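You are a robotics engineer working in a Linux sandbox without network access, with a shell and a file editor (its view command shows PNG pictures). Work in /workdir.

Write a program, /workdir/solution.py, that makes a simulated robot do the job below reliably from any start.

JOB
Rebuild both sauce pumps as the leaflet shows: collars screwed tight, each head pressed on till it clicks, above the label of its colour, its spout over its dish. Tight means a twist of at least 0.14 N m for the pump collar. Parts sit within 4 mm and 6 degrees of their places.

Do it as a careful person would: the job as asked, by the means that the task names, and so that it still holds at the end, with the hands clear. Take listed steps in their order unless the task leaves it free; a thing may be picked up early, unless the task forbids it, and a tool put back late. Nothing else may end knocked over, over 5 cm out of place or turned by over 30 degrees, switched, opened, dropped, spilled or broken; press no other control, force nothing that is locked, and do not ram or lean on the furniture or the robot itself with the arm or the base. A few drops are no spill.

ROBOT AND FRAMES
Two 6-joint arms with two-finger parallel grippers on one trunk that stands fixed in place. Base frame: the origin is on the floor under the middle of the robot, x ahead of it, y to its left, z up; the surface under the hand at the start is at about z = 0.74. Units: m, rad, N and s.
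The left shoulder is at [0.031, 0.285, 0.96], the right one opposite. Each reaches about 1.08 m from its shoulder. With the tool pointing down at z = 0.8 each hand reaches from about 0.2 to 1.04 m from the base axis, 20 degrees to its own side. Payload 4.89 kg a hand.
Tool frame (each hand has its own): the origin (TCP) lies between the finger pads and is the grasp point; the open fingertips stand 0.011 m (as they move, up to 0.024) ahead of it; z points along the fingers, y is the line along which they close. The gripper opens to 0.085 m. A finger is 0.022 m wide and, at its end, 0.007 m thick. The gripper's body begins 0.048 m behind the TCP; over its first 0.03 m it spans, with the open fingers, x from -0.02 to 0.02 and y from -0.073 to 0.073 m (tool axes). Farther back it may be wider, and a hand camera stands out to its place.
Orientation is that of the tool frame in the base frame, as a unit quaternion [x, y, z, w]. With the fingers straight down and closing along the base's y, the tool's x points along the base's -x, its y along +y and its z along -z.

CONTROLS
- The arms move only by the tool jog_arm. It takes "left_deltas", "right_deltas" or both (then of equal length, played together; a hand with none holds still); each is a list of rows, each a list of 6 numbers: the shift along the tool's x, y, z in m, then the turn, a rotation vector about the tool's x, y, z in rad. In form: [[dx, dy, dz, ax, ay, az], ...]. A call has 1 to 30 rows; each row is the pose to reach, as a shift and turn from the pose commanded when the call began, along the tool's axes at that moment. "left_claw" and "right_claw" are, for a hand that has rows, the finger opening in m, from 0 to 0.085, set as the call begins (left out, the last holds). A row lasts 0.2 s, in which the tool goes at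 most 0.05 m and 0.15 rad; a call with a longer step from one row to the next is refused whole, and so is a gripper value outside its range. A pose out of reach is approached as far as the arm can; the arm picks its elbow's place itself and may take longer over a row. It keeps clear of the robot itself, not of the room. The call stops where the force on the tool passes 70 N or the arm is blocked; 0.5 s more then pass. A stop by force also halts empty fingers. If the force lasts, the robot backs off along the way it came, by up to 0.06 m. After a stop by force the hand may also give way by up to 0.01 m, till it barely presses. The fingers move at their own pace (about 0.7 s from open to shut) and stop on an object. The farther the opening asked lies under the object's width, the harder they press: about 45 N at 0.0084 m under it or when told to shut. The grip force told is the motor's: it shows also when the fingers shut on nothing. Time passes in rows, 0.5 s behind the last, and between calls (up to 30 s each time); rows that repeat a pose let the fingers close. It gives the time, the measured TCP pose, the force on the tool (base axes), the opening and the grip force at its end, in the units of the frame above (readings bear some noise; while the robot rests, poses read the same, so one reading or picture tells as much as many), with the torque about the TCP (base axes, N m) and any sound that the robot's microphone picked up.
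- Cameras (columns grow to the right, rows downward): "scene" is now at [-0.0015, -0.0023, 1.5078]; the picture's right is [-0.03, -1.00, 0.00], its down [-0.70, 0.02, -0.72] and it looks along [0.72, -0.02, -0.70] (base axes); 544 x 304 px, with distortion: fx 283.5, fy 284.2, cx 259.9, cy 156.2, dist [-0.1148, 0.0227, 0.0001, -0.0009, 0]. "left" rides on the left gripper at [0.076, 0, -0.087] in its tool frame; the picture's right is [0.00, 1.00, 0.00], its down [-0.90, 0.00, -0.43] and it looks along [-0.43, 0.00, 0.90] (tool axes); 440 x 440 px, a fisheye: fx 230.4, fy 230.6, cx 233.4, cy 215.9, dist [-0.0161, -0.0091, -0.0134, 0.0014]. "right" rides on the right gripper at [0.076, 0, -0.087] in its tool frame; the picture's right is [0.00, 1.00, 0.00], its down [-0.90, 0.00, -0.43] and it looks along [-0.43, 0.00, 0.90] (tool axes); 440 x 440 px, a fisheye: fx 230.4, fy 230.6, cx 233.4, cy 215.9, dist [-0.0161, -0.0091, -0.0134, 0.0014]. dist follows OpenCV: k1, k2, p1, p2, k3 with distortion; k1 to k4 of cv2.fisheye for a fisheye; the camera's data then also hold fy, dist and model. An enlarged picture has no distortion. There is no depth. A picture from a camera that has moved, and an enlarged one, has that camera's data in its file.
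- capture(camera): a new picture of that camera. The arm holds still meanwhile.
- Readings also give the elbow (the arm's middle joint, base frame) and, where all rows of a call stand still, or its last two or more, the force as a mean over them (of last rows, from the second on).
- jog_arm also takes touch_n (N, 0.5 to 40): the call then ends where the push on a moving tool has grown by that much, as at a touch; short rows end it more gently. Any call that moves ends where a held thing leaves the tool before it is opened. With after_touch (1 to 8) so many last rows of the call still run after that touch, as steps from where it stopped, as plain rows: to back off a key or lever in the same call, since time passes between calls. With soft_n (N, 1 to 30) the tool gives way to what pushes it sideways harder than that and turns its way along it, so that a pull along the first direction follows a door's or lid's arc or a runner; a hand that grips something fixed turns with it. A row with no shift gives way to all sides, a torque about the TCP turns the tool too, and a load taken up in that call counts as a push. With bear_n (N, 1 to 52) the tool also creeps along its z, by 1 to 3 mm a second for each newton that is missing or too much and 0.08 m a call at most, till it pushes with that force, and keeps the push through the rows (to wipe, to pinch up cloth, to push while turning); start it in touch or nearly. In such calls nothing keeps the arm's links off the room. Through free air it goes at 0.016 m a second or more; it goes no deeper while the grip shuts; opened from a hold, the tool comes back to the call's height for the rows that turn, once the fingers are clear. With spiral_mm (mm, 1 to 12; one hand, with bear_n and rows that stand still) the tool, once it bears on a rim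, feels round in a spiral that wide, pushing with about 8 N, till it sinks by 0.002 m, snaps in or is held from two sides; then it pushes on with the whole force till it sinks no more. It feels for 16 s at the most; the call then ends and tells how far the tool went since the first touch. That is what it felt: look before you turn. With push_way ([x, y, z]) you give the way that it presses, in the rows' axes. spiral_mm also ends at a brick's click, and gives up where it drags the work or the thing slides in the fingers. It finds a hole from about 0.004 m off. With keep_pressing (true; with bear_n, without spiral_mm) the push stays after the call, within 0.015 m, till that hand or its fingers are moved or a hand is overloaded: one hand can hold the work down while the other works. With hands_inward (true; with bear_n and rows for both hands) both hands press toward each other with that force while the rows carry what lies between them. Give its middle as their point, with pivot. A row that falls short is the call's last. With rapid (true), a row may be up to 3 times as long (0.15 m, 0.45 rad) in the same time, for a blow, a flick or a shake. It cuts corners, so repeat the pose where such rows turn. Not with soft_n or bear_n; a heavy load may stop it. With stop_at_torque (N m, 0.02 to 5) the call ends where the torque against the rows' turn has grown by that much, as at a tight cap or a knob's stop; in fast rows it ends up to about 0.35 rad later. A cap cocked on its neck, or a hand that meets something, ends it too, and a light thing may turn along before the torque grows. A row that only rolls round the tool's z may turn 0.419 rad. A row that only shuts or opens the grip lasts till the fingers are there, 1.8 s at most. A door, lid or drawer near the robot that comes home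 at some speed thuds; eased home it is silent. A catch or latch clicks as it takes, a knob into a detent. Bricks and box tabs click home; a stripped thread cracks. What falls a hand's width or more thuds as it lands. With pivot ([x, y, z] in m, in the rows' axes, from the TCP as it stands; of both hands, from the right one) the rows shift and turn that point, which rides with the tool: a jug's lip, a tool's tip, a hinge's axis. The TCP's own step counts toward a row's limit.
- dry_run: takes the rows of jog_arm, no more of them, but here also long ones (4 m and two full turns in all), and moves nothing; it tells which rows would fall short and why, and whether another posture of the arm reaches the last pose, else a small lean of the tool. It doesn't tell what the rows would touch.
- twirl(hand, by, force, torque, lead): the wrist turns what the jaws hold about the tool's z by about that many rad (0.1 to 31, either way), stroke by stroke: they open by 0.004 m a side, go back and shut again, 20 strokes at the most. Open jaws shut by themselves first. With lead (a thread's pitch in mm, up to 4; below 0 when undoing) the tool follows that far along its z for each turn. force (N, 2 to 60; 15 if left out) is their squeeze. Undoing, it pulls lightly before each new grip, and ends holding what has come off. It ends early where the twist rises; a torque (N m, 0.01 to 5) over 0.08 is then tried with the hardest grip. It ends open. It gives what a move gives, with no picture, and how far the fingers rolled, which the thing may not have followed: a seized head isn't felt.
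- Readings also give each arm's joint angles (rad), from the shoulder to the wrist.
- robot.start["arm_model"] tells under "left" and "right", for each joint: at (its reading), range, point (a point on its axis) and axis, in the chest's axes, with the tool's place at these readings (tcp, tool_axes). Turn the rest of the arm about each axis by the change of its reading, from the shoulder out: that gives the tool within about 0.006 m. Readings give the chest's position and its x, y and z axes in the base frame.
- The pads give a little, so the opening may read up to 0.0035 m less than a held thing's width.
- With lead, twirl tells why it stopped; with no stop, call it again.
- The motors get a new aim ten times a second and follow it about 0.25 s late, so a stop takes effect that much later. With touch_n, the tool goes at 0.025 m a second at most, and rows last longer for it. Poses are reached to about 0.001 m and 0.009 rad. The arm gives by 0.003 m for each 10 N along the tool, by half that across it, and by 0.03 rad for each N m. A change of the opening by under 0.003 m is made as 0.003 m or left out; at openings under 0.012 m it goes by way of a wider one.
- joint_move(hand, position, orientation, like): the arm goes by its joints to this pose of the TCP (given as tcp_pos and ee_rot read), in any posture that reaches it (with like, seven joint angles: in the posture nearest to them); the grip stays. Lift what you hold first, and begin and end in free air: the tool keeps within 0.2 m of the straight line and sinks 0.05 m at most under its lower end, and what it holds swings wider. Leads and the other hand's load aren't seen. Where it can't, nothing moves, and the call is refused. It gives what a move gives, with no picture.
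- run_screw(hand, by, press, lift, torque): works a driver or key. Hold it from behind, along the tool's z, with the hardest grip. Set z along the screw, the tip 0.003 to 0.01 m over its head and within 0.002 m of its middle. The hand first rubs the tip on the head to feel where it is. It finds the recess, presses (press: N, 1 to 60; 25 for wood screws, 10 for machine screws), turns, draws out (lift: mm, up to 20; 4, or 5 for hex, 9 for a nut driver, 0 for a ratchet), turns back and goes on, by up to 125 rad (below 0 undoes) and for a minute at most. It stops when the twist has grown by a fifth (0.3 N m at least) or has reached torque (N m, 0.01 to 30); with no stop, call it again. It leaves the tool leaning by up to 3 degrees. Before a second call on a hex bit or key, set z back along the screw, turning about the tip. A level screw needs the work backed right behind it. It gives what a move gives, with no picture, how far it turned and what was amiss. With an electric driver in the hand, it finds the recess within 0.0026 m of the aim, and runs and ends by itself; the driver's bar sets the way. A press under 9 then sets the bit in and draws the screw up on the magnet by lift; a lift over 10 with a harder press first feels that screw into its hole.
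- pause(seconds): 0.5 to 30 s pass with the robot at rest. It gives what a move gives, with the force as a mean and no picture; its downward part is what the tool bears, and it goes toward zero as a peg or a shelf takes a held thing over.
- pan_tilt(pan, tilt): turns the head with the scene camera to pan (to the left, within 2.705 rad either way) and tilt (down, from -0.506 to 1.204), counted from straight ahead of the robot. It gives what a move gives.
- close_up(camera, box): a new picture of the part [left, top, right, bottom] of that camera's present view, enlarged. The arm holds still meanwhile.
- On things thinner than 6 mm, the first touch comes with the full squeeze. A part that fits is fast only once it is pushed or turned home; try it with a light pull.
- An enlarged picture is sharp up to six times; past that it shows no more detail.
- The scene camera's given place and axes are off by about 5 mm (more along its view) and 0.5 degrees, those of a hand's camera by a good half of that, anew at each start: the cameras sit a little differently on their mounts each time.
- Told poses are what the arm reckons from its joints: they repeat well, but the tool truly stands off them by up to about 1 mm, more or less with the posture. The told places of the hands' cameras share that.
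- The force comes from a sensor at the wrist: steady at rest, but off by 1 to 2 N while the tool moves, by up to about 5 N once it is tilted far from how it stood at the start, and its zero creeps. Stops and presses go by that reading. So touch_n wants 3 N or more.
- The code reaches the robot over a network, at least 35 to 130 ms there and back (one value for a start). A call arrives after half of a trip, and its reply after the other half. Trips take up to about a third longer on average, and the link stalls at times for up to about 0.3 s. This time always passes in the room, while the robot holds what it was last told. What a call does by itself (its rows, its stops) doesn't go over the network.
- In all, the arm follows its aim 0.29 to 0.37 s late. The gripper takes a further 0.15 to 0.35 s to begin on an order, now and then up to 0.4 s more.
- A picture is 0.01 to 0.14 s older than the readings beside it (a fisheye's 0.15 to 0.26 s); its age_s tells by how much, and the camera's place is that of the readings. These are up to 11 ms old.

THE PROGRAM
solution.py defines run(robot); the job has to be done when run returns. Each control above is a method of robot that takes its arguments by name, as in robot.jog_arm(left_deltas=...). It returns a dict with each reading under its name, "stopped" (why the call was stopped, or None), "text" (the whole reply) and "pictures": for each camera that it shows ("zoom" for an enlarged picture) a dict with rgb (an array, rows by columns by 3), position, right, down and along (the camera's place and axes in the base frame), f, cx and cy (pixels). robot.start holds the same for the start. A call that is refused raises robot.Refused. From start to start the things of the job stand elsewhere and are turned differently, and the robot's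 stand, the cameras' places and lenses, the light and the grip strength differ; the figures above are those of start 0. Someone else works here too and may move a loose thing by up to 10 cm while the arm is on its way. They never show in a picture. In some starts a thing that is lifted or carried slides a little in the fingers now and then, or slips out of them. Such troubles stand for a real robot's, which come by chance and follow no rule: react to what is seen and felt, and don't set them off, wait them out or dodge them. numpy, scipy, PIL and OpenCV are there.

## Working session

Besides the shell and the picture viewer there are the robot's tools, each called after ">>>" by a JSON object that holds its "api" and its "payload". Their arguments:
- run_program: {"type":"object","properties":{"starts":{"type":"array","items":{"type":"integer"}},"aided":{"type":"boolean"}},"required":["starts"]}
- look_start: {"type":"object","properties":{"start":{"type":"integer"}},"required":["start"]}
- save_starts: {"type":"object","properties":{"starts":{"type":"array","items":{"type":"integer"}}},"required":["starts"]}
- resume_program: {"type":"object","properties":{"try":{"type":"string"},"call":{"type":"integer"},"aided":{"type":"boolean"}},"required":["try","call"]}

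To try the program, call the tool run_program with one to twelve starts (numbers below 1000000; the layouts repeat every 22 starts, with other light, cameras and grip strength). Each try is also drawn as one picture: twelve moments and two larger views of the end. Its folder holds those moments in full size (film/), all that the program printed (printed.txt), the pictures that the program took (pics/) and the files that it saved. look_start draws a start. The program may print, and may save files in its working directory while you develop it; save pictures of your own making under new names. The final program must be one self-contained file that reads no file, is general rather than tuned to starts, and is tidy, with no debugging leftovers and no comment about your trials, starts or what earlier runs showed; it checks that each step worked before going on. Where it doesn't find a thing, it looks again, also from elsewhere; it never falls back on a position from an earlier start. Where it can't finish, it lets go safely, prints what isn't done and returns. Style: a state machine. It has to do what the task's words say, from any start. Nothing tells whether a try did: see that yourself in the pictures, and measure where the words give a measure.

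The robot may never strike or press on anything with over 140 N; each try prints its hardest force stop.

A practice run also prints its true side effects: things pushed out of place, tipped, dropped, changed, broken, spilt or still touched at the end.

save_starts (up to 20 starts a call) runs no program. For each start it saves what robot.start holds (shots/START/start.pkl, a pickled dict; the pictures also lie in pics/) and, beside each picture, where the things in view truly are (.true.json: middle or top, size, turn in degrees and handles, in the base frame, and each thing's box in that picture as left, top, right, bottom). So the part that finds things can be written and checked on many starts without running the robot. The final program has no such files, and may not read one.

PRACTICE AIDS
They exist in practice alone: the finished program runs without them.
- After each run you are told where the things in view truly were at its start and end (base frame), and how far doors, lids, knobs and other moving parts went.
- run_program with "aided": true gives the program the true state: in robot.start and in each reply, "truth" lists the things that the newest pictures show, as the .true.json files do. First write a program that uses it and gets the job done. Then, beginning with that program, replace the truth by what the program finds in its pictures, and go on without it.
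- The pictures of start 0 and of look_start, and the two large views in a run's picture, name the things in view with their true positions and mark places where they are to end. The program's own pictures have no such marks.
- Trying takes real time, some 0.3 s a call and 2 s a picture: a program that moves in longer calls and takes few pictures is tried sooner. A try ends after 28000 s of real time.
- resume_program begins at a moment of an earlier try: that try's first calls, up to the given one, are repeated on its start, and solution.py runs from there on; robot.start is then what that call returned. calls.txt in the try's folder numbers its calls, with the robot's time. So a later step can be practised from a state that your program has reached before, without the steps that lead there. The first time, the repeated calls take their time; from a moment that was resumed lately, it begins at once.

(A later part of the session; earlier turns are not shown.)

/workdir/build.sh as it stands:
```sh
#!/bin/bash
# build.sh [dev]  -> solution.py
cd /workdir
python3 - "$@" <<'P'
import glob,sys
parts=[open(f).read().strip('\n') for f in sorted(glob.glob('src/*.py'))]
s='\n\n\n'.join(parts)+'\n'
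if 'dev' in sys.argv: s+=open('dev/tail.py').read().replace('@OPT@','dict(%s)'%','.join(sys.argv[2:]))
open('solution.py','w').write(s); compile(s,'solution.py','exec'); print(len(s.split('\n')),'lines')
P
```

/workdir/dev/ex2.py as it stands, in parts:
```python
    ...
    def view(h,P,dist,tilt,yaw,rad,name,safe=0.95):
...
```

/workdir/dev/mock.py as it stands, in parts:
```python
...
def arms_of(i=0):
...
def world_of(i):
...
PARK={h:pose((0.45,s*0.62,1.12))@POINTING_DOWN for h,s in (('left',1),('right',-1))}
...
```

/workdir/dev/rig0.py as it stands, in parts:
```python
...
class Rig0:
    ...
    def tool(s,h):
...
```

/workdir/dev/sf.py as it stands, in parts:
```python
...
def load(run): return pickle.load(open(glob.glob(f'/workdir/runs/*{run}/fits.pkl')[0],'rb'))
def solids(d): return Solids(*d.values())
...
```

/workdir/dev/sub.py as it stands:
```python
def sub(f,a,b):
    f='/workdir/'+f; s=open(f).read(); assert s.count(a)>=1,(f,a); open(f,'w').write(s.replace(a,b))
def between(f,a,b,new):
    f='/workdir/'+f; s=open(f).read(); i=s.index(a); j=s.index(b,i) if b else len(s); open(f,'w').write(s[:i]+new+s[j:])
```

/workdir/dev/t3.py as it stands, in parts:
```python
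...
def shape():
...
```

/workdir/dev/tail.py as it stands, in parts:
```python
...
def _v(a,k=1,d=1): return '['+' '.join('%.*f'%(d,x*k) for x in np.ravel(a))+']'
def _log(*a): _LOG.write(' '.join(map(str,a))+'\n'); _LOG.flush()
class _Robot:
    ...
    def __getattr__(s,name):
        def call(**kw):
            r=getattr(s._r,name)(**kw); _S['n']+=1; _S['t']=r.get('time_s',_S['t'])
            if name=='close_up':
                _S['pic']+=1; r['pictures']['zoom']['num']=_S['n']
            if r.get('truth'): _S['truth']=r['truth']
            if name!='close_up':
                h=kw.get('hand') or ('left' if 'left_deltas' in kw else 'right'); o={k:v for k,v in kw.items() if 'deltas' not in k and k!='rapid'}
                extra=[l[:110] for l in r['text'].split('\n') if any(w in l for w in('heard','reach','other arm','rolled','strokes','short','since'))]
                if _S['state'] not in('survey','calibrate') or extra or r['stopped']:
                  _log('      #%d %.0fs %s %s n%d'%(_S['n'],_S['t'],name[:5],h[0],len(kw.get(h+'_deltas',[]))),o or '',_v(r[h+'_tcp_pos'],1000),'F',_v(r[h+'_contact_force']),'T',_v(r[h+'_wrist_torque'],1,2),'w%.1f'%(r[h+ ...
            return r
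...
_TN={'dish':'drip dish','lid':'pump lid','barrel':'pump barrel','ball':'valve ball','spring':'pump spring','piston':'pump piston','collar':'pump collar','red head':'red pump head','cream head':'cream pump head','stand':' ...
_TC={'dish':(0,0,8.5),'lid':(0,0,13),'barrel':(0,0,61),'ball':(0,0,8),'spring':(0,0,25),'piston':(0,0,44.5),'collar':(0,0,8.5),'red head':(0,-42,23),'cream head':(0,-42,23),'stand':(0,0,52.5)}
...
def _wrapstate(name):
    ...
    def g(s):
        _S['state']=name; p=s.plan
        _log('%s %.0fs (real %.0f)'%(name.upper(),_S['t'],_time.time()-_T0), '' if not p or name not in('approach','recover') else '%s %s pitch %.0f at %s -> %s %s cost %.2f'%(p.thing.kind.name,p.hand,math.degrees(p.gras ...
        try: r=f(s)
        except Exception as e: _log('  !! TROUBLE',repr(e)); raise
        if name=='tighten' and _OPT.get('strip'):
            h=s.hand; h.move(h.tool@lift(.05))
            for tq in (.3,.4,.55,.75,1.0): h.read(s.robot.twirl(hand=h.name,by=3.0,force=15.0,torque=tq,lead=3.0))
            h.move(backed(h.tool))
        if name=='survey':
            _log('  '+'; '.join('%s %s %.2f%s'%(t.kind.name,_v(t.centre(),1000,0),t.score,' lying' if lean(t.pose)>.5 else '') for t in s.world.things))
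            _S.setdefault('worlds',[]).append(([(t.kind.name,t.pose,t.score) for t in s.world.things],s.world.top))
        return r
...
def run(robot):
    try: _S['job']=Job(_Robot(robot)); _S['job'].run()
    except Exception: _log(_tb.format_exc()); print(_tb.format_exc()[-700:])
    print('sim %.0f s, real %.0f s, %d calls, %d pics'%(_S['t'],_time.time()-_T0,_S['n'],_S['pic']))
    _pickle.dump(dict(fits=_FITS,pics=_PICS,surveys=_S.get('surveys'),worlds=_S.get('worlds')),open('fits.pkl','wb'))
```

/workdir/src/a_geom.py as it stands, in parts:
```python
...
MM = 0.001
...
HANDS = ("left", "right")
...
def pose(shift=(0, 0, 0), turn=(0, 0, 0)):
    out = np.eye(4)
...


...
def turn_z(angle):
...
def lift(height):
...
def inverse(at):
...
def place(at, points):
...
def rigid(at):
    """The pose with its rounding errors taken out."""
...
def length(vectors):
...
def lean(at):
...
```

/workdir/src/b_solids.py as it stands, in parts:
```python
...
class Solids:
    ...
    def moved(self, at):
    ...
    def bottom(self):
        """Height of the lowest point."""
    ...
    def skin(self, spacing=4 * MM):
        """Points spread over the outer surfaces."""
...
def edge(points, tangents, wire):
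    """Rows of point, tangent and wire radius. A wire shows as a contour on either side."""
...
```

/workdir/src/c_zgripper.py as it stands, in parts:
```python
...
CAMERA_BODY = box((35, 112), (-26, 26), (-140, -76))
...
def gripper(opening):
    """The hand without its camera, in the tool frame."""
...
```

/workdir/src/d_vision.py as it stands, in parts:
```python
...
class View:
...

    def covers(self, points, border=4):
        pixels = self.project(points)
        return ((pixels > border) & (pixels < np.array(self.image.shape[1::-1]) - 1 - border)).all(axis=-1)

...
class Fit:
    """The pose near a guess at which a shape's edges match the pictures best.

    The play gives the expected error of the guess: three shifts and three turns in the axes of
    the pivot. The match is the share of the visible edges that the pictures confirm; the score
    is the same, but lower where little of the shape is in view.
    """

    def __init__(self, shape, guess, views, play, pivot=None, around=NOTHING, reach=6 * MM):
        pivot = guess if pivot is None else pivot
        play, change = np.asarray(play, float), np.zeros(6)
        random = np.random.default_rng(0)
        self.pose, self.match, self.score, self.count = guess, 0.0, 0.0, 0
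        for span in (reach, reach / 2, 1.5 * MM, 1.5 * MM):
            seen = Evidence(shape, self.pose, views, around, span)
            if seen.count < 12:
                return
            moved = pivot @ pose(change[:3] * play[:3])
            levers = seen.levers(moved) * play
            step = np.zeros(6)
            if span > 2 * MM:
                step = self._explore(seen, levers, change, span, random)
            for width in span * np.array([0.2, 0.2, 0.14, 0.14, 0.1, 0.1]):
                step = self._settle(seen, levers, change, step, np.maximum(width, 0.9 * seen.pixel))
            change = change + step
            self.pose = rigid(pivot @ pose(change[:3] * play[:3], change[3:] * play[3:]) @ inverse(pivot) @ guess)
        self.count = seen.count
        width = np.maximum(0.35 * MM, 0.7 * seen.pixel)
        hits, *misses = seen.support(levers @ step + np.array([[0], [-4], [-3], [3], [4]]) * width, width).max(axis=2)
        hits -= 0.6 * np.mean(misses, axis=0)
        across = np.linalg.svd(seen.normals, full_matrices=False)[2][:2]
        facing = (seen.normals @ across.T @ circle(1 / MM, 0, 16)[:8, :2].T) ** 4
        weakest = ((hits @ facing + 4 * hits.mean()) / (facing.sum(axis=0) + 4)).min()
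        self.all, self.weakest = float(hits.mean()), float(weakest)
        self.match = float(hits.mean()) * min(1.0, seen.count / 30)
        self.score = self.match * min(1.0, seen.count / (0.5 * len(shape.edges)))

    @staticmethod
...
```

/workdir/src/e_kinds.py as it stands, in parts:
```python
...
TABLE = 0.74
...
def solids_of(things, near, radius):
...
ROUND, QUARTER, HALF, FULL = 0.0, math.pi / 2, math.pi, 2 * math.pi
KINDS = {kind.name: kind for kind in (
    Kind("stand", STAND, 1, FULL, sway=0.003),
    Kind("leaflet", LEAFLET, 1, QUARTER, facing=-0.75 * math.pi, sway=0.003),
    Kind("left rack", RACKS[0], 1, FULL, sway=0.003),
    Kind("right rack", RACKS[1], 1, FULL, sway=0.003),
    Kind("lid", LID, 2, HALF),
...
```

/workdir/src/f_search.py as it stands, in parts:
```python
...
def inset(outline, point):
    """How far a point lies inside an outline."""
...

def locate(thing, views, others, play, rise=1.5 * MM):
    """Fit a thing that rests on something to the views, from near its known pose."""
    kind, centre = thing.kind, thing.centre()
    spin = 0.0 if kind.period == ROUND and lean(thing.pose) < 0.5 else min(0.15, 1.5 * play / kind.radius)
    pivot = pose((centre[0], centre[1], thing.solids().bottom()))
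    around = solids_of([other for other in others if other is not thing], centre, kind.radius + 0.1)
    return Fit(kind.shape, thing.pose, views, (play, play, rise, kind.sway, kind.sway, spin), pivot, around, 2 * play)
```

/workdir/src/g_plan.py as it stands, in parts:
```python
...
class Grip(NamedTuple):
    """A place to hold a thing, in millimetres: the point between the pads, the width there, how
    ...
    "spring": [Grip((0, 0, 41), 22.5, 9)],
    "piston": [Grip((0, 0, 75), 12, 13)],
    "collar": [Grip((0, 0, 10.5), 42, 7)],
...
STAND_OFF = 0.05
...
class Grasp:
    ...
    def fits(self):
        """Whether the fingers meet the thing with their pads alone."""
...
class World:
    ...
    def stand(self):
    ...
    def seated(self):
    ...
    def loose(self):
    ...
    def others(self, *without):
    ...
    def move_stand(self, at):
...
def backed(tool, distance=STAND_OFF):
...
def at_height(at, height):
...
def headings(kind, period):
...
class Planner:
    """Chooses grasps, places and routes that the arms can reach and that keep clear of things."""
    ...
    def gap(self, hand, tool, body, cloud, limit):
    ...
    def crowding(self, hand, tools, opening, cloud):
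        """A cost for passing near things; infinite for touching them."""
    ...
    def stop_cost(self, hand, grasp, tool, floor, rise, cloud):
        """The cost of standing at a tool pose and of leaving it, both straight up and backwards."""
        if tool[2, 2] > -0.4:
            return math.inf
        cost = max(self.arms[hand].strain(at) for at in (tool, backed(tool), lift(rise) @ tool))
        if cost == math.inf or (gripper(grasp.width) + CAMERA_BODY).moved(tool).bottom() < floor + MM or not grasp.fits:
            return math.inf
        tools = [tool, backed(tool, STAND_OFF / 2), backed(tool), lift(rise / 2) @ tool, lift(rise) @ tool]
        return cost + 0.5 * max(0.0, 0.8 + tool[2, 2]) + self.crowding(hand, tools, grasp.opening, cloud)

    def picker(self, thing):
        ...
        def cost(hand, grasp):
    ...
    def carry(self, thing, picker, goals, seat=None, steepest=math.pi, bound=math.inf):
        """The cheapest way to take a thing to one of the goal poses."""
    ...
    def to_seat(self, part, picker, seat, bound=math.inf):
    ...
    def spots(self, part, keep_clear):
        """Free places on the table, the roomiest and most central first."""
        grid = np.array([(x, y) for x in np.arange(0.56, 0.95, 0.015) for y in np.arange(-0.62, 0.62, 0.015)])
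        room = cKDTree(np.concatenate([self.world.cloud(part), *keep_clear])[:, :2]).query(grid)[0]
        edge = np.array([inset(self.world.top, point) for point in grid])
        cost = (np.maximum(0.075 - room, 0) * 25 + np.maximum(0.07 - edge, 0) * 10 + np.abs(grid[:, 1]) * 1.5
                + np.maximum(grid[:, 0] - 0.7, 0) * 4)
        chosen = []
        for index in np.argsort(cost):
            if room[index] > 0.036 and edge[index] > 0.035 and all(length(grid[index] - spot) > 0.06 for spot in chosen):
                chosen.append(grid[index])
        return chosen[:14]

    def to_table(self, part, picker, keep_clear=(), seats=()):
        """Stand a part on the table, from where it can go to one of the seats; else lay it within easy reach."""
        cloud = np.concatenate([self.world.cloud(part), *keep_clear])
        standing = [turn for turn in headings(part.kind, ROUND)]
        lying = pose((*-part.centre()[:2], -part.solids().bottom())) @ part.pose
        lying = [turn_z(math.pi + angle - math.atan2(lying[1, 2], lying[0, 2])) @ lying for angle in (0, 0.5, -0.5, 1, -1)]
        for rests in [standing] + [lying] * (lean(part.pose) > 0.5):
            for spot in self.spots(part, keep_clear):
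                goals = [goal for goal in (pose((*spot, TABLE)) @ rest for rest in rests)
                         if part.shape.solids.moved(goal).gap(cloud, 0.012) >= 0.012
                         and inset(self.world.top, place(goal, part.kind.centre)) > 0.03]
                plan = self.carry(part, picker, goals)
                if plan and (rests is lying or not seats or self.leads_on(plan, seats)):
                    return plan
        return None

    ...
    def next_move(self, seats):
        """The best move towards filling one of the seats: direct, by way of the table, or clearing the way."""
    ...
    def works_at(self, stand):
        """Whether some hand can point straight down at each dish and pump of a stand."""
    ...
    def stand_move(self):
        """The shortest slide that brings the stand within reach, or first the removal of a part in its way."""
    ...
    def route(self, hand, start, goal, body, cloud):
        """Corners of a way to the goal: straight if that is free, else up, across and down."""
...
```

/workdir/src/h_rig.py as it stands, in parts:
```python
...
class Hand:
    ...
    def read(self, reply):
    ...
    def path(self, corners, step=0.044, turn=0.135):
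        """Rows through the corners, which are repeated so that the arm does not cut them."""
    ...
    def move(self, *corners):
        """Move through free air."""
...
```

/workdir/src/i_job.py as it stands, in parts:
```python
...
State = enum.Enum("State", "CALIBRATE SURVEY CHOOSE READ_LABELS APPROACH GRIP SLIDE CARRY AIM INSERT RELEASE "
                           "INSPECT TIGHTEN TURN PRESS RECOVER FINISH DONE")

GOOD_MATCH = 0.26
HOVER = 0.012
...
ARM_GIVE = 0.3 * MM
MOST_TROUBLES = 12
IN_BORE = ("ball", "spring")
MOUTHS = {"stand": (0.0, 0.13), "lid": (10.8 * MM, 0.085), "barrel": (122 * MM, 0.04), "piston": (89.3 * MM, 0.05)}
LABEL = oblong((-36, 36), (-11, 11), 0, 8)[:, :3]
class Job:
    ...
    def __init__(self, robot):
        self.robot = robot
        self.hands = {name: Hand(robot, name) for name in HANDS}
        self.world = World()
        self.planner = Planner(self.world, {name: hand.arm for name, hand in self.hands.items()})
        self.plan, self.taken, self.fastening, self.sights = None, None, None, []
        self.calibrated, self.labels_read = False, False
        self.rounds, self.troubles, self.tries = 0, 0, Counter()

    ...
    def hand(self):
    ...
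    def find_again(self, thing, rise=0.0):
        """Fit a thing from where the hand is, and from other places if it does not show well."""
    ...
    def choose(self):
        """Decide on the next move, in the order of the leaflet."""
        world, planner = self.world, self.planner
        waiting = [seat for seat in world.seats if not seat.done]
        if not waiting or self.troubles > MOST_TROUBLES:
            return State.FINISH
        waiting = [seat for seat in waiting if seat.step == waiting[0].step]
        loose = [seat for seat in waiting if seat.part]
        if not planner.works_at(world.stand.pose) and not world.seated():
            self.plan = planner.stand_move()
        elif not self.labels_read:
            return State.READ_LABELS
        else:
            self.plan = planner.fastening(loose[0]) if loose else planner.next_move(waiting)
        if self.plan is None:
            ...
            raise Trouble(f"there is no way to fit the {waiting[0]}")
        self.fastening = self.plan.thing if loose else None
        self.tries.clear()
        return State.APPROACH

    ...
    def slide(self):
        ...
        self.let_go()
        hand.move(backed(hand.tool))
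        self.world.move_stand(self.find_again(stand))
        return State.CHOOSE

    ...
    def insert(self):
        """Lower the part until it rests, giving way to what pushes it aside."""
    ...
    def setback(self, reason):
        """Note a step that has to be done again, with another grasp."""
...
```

```bash
cd /workdir && python3 - <<'P'
import sys; sys.path.insert(0,'dev')
from sub import *
sub('src/d_vision.py','''        self.all, self.weakest = float(hits.mean()), float(weakest)
        self.match = float(hits.mean()) * min(1.0, seen.count / 30)
        self.score = self.match * min(1.0, seen.count / (0.5 * len(shape.edges)))
''','''        self.match = float(weakest) * min(1.0, seen.count / 30)
        self.score = float(hits.mean()) * min(1.0, seen.count / 30) * min(1.0, seen.count / (0.5 * len(shape.edges)))
''')
sub('src/d_vision.py','''    the pivot. The match is the share of the visible edges that the pictures confirm; the score
    is the same, but lower where little of the shape is in view.''','''    the pivot. The match is the share of the visible edges that the pictures confirm, in the
    direction where it is least. The score is that share over all edges, and lower where little
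    of the shape is in view.''')
sub('src/i_job.py','GOOD_MATCH = 0.26','GOOD_MATCH = 0.225')
between('src/f_search.py','def locate(',None,'''def fit_kind(kind, guess, *setting):
    """A fit from the guess. A barrel's flange is too small a mark to turn it far, so that gets more guesses."""
    twists = (0.0, 0.2, -0.2) if kind.name == "barrel" and lean(guess) < 0.5 else (0.0,)
    return max((Fit(kind.shape, guess @ turn_z(twist), *setting) for twist in twists), key=lambda fit: fit.score)


def locate(thing, views, others, play, rise=1.5 * MM):
    """Fit a thing that rests on something to the views, from near its known pose."""
    kind, centre = thing.kind, thing.centre()
    spin = 0.0 if kind.period == ROUND and lean(thing.pose) < 0.5 else min(0.15, 1.5 * play / kind.radius)
    pivot = pose((centre[0], centre[1], thing.solids().bottom()))
    around = solids_of([other for other in others if other is not thing], centre, kind.radius + 0.1)
    return fit_kind(kind, thing.pose, views, (play, play, rise, kind.sway, kind.sway, spin), pivot, around, 2 * play)
''')
sub('src/i_job.py','''        hand.move(backed(hand.tool))
        self.world.move_stand(self.find_again(stand))
        return State.CHOOSE''','''        hand.move(backed(hand.tool))
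        return State.SURVEY''')
sub('src/g_plan.py','''"piston": [Grip((0, 0, 75), 12, 13)],''','''"piston": [Grip((0, 0, 75), 12, 13), Grip((0, 0, 45), 12, 8, cost=0.6)],''')
sub('src/g_plan.py','''        if cost == math.inf or (gripper(grasp.width) + CAMERA_BODY).moved(tool).bottom() < floor + MM or not grasp.fits:
            return math.inf
        tools = [tool, backed(tool, STAND_OFF / 2), backed(tool), lift(rise / 2) @ tool, lift(rise) @ tool]
        return cost + 0.5 * max(0.0, 0.8 + tool[2, 2]) + self.crowding(hand, tools, grasp.opening, cloud)
''','''        headroom = (gripper(grasp.width) + CAMERA_BODY).moved(tool).bottom() - floor
        if cost == math.inf or headroom < MM or not grasp.fits:
            return math.inf
        cost += 0.5 * max(0.0, 0.8 + tool[2, 2]) + max(0.0, 2 - headroom / MM)
        tools = [tool, backed(tool, STAND_OFF / 2), backed(tool), lift(rise / 2) @ tool, lift(rise) @ tool]
        return cost + self.crowding(hand, tools, grasp.opening, cloud)
''')
between('src/g_plan.py','    def to_table(','    def covers(','''    def to_table(self, part, picker, keep_clear=(), seats=(), may_lie=True):
        """Stand a part on the table, from where it can go to one of the seats; else lay it where it can be stood up."""
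        cloud = np.concatenate([self.world.cloud(part), *keep_clear])
        standing = headings(part.kind, ROUND)
        lying = pose((*-part.centre()[:2], -part.solids().bottom())) @ part.pose
        lying = [turn_z(math.pi + angle - math.atan2(lying[1, 2], lying[0, 2])) @ lying for angle in (0, 0.5, -0.5, 1, -1)]
        spots = self.spots(part, keep_clear)[:14 if may_lie else 4]
        for rests in [standing] + [lying] * (may_lie and lean(part.pose) > 0.5):
            for spot in spots:
                goals = [goal for goal in (pose((*spot, TABLE)) @ rest for rest in rests)
                         if part.shape.solids.moved(goal).gap(cloud, 0.012) >= 0.012
                         and inset(self.world.top, place(goal, part.kind.centre)) > 0.03]
                plan = self.carry(part, picker, goals)
                if plan and (not seats or self.leads_on(plan, seats)):
                    return plan
        return None

    def leads_on(self, plan, seats):
        """Whether a part could go on towards one of the seats from a plan's goal."""
        part, before = plan.thing, plan.thing.pose
        part.pose = plan.goal
        picker = self.picker(part)
        onward = (self.to_table(part, picker, seats=seats, may_lie=False) if lean(part.pose) > 0.5
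                  else any(self.to_seat(part, picker, seat, 3.0) for seat in seats))
        part.pose = before
        return bool(onward)

''')
sub('src/g_plan.py','        return chosen[:14]','        return chosen')
sub('src/g_plan.py','''            if room[index] > 0.036 and edge[index] > 0.035 and all(length(grid[index] - spot) > 0.06 for spot in chosen):''','''            if room[index] > 0.036 and edge[index] > 0.035 and all(length(grid[index] - spot) > 0.06 for spot in chosen):''')
sub('src/i_job.py','''        self.fastening = self.plan.thing if loose else None
''','''        self.detours = 0 if self.plan.seat else self.detours + 1
        if self.detours > MOST_DETOURS:
            self.setback(f"the {waiting[0]} comes no nearer to its place")
        self.fastening = self.plan.thing if loose else None
''')
sub('src/i_job.py','self.rounds, self.troubles, self.tries = 0, 0, Counter()','self.rounds, self.troubles, self.detours, self.tries = 0, 0, 0, Counter()')
sub('src/i_job.py','MOST_TROUBLES = 12\n','MOST_TROUBLES = 12\nMOST_DETOURS = 10\n')
# dev logging: survey vs truth
sub('dev/tail.py',"""            if r.get('truth'): _S['truth']=r['truth']
""","""            if r.get('truth'):
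                _S['truth']=r['truth']
                if _S['state']=='survey' and name=='close_up':
                    for t in r['truth']: _S['seen'][t['name'],tuple(np.round(t['centre'],2))]=t
""")
sub('dev/tail.py',"""        _S['state']=name; p=s.plan
""","""        _S['state']=name; p=s.plan; _S['seen']={} if name=='survey' else _S.get('seen')
""")
sub('dev/tail.py',"""            _log('  '+'; '.join('%s %s %.2f%s'%(t.kind.name,_v(t.centre(),1000,0),t.score,' lying' if lean(t.pose)>.5 else '') for t in s.world.things))
""","""            mine=[(_TN[t.kind.name],place(t.pose,np.array(_TC[t.kind.name])*MM),t) for t in s.world.things if t.kind.name in _TN]
            true=[t for t in _S['seen'].values() if t['name'] in _TN.values()]
            same=lambda m,t: m[0]==t['name'] and length(m[1]-t['centre'])<.012
            _log('  found:','; '.join('%s %s %.2f%s'%(m[2].kind.name,_v(m[1],1000,0),m[2].score,' FALSE' if true and not any(same(m,t) for t in true) else ' lying') for m in mine if m[2] not in s.world.seated() and (lean(m[2].pose)>.5 or true and not any(same(m,t) for t in true))),
                 '| true:','; '.join('%s %s tilt %s%s'%(t['name'],_v(t['centre'],1000,0),t.get('tilt',0),'' if any(same(m,t) for m in mine) else ' MISSED') for t in true if t.get('tilt',0)>8 or not any(same(m,t) for m in mine)))
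            _S.setdefault('truths',[]).append(true)
""")
sub('dev/tail.py',"worlds=_S.get('worlds'))","worlds=_S.get('worlds'),truths=_S.get('truths'))")
P
cat dev/mock.py; grep -n "truth" -m2 -A0 runs/015_start2/calls.txt | head -3; python3 - <<'P'
import pickle
D=pickle.load(open('/workdir/runs/015_start10/fits.pkl','rb'))
for f in D['fits']:
    t=[t for t in f['truth'] if t.get('tilt',0)>30]
    if t: print(t[0]); break
P
```

```text
from lib import *
def arms_of(i=0):
    st=pickle.load(open(f'/workdir/shots/{i}/start.pkl','rb'))
    return {h:Arm(st['arm_model'][h],np.array(st['chest position'])) for h in HANDS}
def world_of(i):
    K=pickle.load(open(f'/workdir/dev/det_{i}.pkl','rb'))[1]; w=World(); w.things=[Thing(KINDS[n],T,s) for n,T,s in K]
    c=(w.things[2].pose[:2,3]+w.things[3].pose[:2,3])/2
    w.top=c+np.array([[-0.22,-0.65],[0.48,-0.65],[0.48,0.65],[-0.22,0.65]]); return w
PARK={h:pose((0.45,s*0.62,1.12))@POINTING_DOWN for h,s in (('left',1),('right',-1))}
def simulate(w,arms):
    P=Planner(w,arms); out=[]; at=dict(PARK); last=None
    for step in range(45):
        open_=[s for s in w.seats if not s.part]
        if not open_: return out,True
        t0=time.time()
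        p=P.stand_move() if not w.seated() and not P.works_at(w.stand.pose) else P.next_move([s for s in open_ if s.step==open_[0].step])
        dt=time.time()-t0
        if not p: out.append('NOPLAN:'+open_[0].kind.name+('' if P.works_at(w.stand.pose) else '(stand)')); return out,False
        h,g,th=p.hand,p.grasp,p.thing; tag=''
        if last and last!=h:
            if not P.route(last,at[last],PARK[last],gripper(.06)+CAMERA_BODY,w.cloud()): tag+='!park'
            at[last]=PARK[last]
        last=h; tool=th.pose@g.tool
        if not P.route(h,at[h],backed(tool),gripper(g.opening)+CAMERA_BODY,w.cloud()): tag+='!go'
        if th is w.stand:
            out.append('STAND%s%.0f/%.0f'%(h[0],*(p.goal[:2,3]-th.pose[:2,3])*1000)+'p%.0f'%math.degrees(g.pitch)+tag); w.move_stand(p.goal); at[h]=backed(p.goal@g.tool); continue
        hover=at_height(p.goal,p.seat.entry+0.012)@g.tool if p.seat else lift(.035)@p.goal@g.tool
        if not P.route(h,lift(.035)@tool,hover,gripper(g.width)+CAMERA_BODY+th.shape.solids.moved(inverse(g.tool)),w.cloud(th)): tag+='!carry'
        th.pose=p.goal; end=p.goal@g.tool
        if p.seat: p.seat.part=th; end=lift(let_go_height(p.seat,p.goal,end,g.width)-p.goal[2,3])@end
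        at[h]=backed(end)
        out.append((th.kind.name[:4] if p.seat else '>'+th.kind.name[:4].upper())+h[0]+('%.0f'%math.degrees(g.pitch) if g.pitch else '')+tag+('(%.0fs)'%(time.time()-t0) if time.time()-t0>4 else ''))
    return out,False
if __name__=='__main__':
    arms=arms_of()
    for i in map(int,sys.argv[1:]):
        t0=time.time(); out,ok=simulate(world_of(i),arms); print(i,'OK' if ok else 'FAIL','%.0fs'%(time.time()-t0),' '.join(out),flush=True)
{'name': 'pump piston', 'centre': [0.804, 0.248, 0.749], 'size': [0.023, 0.023, 0.089], 'yaw': -39.0, 'tilt': 94, 'foot_top_z': [0.732, 0.766]}
```

```bash
cd /workdir && cat > dev/mocklie.py <<'P'
"""lying parts offline: mocklie.py SEED N"""
from mock import *
arms=arms_of(); rng=np.random.default_rng(int(sys.argv[1]))
def stage(i,step):
    w=world_of(i); P=Planner(w,arms)
    while not P.works_at(w.stand.pose):
        p=P.stand_move()
        if p.thing is w.stand: w.move_stand(p.goal)
        else: p.thing.pose=p.goal
    w.seats[-1].kind=KINDS['red head']
    for s in w.seats:
        if s.step<step:
            s.part=next(t for t in w.loose() if t.kind is s.kind); s.part.pose=at_height(w.stand.pose@s.offset,s.home)
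    return w,P
only=sys.argv[3:] 
for n in range(int(sys.argv[2])):
    i=rng.integers(20); name,step=[('barrel',4),('spring',6),('piston',7),('cream head',9),('red head',9)][rng.integers(5)]
    w,P=stage(i,step); part=rng.choice([t for t in w.loose() if t.kind.name==name]); home=part.pose[:3,3].copy()
    racks=[t for t in w.things if 'rack' in t.kind.name]
    for _ in range(200):
        rest=part.kind.rests[1+rng.integers(len(part.kind.rests)-1)][0]
        part.pose=pose((*(home[:2]+rng.normal(size=2)*.02),TABLE))@turn_z(rng.uniform(0,FULL))@rest
        if part.solids().gap(w.cloud(part),.002)>=.001 and inset(w.top,part.centre())>.01: break
    if only and str(n) not in only: continue
    out=[]; t0=time.time(); c=part.centre(); hd=math.degrees(math.atan2(part.pose[1,2],part.pose[0,2])); ok=False
    for k in range(8):
        open_=[s for s in w.seats if not s.part and s.step==step]
        if not open_: ok=True; break
        p=P.next_move(open_)
        if not p: out.append('NOPLAN'); break
        h,g,th=p.hand,p.grasp,p.thing; tool=th.pose@g.tool; tag=''
        if not P.route(h,PARK[h],backed(tool),gripper(g.opening)+CAMERA_BODY,w.cloud()): tag+='!go'
        hover=at_height(p.goal,p.seat.entry+0.012)@g.tool if p.seat else lift(.022)@p.goal@g.tool
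        if not P.route(h,lift(.035)@tool,hover,gripper(g.width)+CAMERA_BODY+th.shape.solids.moved(inverse(g.tool)),w.cloud(th)): tag+='!carry'
        th.pose=p.goal
        if p.seat: p.seat.part=th
        out.append(('' if p.seat else '>' if lean(p.goal)<.5 else '_')+th.kind.name[:4]+h[0]+'%.0f'%math.degrees(g.pitch)+tag)
    if not ok or len(out)>3 or '!' in ''.join(out) or time.time()-t0>15: print(n,i,name,(c[:2]*1000).round(),'hd %.0f'%hd,'OK' if ok else 'FAIL','%.0fs'%(time.time()-t0),' '.join(out),flush=True)
print('done')
P
cd dev; export OMP_NUM_THREADS=1; (timeout 550 python3 mocklie.py 1 40 > /tmp/a.txt 2>&1 & timeout 550 python3 mocklie.py 2 40 > /tmp/b.txt 2>&1; wait); cat /tmp/a.txt /tmp/b.txt
```

```text
0 9 piston [ 780. -106.] hd 41 OK 4s pistl0 _pistr-74 >pistl-40 pistl0
3 16 piston [867. 266.] hd 4 FAIL 1s pistr0 >creal0 NOPLAN
8 16 red head [ 817. -276.] hd 83 OK 21s creal-20 _red r74 red r-20
14 9 spring [981.  28.] hd -104 FAIL 1s spril0 NOPLAN
20 10 piston [893. 243.] hd -34 OK 2s pistr0 _pistl-90 >pistl-40 pistl0
37 10 piston [ 974. -341.] hd -1 OK 3s _pistr-109 >pistr-40 pistr0 >pistl-40 pistl0
done
11 11 piston [702. 122.] hd -67 OK 3s pistr0 _pistl-60 >pistl-40 pistr0
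13 14 red head [ 617. -615.] hd -177 OK 3s creal-10 >red r-10!go red r-10
17 2 piston [1008. -304.] hd 55 OK 2s pistl-20 _pistr-90 >pistl-40 pistl0
22 3 piston [ 718. -256.] hd 21 OK 3s pistr0 _pistr-90 >pistl-40 pistr0
30 19 red head [ 663. -231.] hd 48 OK 22s creal-20 _red r-74 red r-10
32 15 spring [991. 242.] hd -22 OK 4s >spril-50 sprir0 >sprir50 spril-10
35 15 piston [911. 153.] hd 7 FAIL 1s pistr-30 NOPLAN
37 7 piston [1015.  328.] hd -63 OK 3s pistr0 _pistl-90 >pistl-40 pistl0
done
```

```bash
cd /workdir
cat > dev/whylie.py <<'P'
import re
src=open('mocklie.py').read().replace("if not p: out.append('NOPLAN'); break","""if not p:
            for q in [t for t in w.loose() if t.kind is part.kind]:
                pk=P.picker(q); ok=[(round(pk.cost(h,g),1),h[0],round(math.degrees(g.pitch))) for g in pk.grasps for h in HANDS if pk.cost(h,g)<math.inf]
                print('  part',q.centre()*1000,'picks',len(ok),sorted(set(ok))[:8],'near',[(t.kind.name,round(1000*q.solids().gap(t.skin(),.08))) for t in w.others(q) if q.solids().gap(t.skin(),.08)<.06])
            out.append('NOPLAN'); break""")
exec(src)
P
cd dev; export OMP_NUM_THREADS=1; python3 whylie.py 1 40 3 14; python3 whylie.py 2 40 35
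```

```text
  part [866.61 265.82 749.48] picks 0 [] near [('left rack', -7)]
3 16 piston [867. 266.] hd 4 FAIL 2s pistr0 >creal0 NOPLAN
  part [980.55  28.34 751.2 ] picks 0 [] near [('stand', 45)]
14 9 spring [981.  28.] hd -104 FAIL 1s spril0 NOPLAN
done
  part [911.03 152.65 749.48] picks 0 [] near [('stand', 11)]
35 15 piston [911. 153.] hd 7 FAIL 2s pistr-30 NOPLAN
done
```

```bash
cd /workdir && ./build.sh dev && cd dev && OMP_NUM_THREADS=1 timeout 500 python3 mock.py 0 3 8 11 | cut -c1-200
```

```text
1927 lines
0 FAIL 13s >COLLl10 STANDr-40/10p0 dishr dishl lidr lidl-10 barrr barrl balll(4s) ballr spril sprir pistl pistr-10 collr colll creal NOPLAN:cream head
3 FAIL 12s STANDr-30/-10p0 dishl dishr-10 lidr lidl10 barrr-10 barrl-30 ballr balll-10 sprir sprir-10 pistr pistr collr colll-10 creal-10 NOPLAN:cream head
8 FAIL 8s >BARRl STANDl-100/-40p-10 dishl dishr-10 lidr lidl10 barrl barrr-10 balll ballr spril sprir-10 pistr pistl-10 colll collr creal NOPLAN:cream head
11 FAIL 10s STANDr-20/-10p0 dishl dishr-10 lidr lidl-20 barrr barrl-30 ballr balll-20 spril-10 >SPRIr-50 sprir pistr pistr collr >CREAl colll-10 crear NOPLAN:cream head
```

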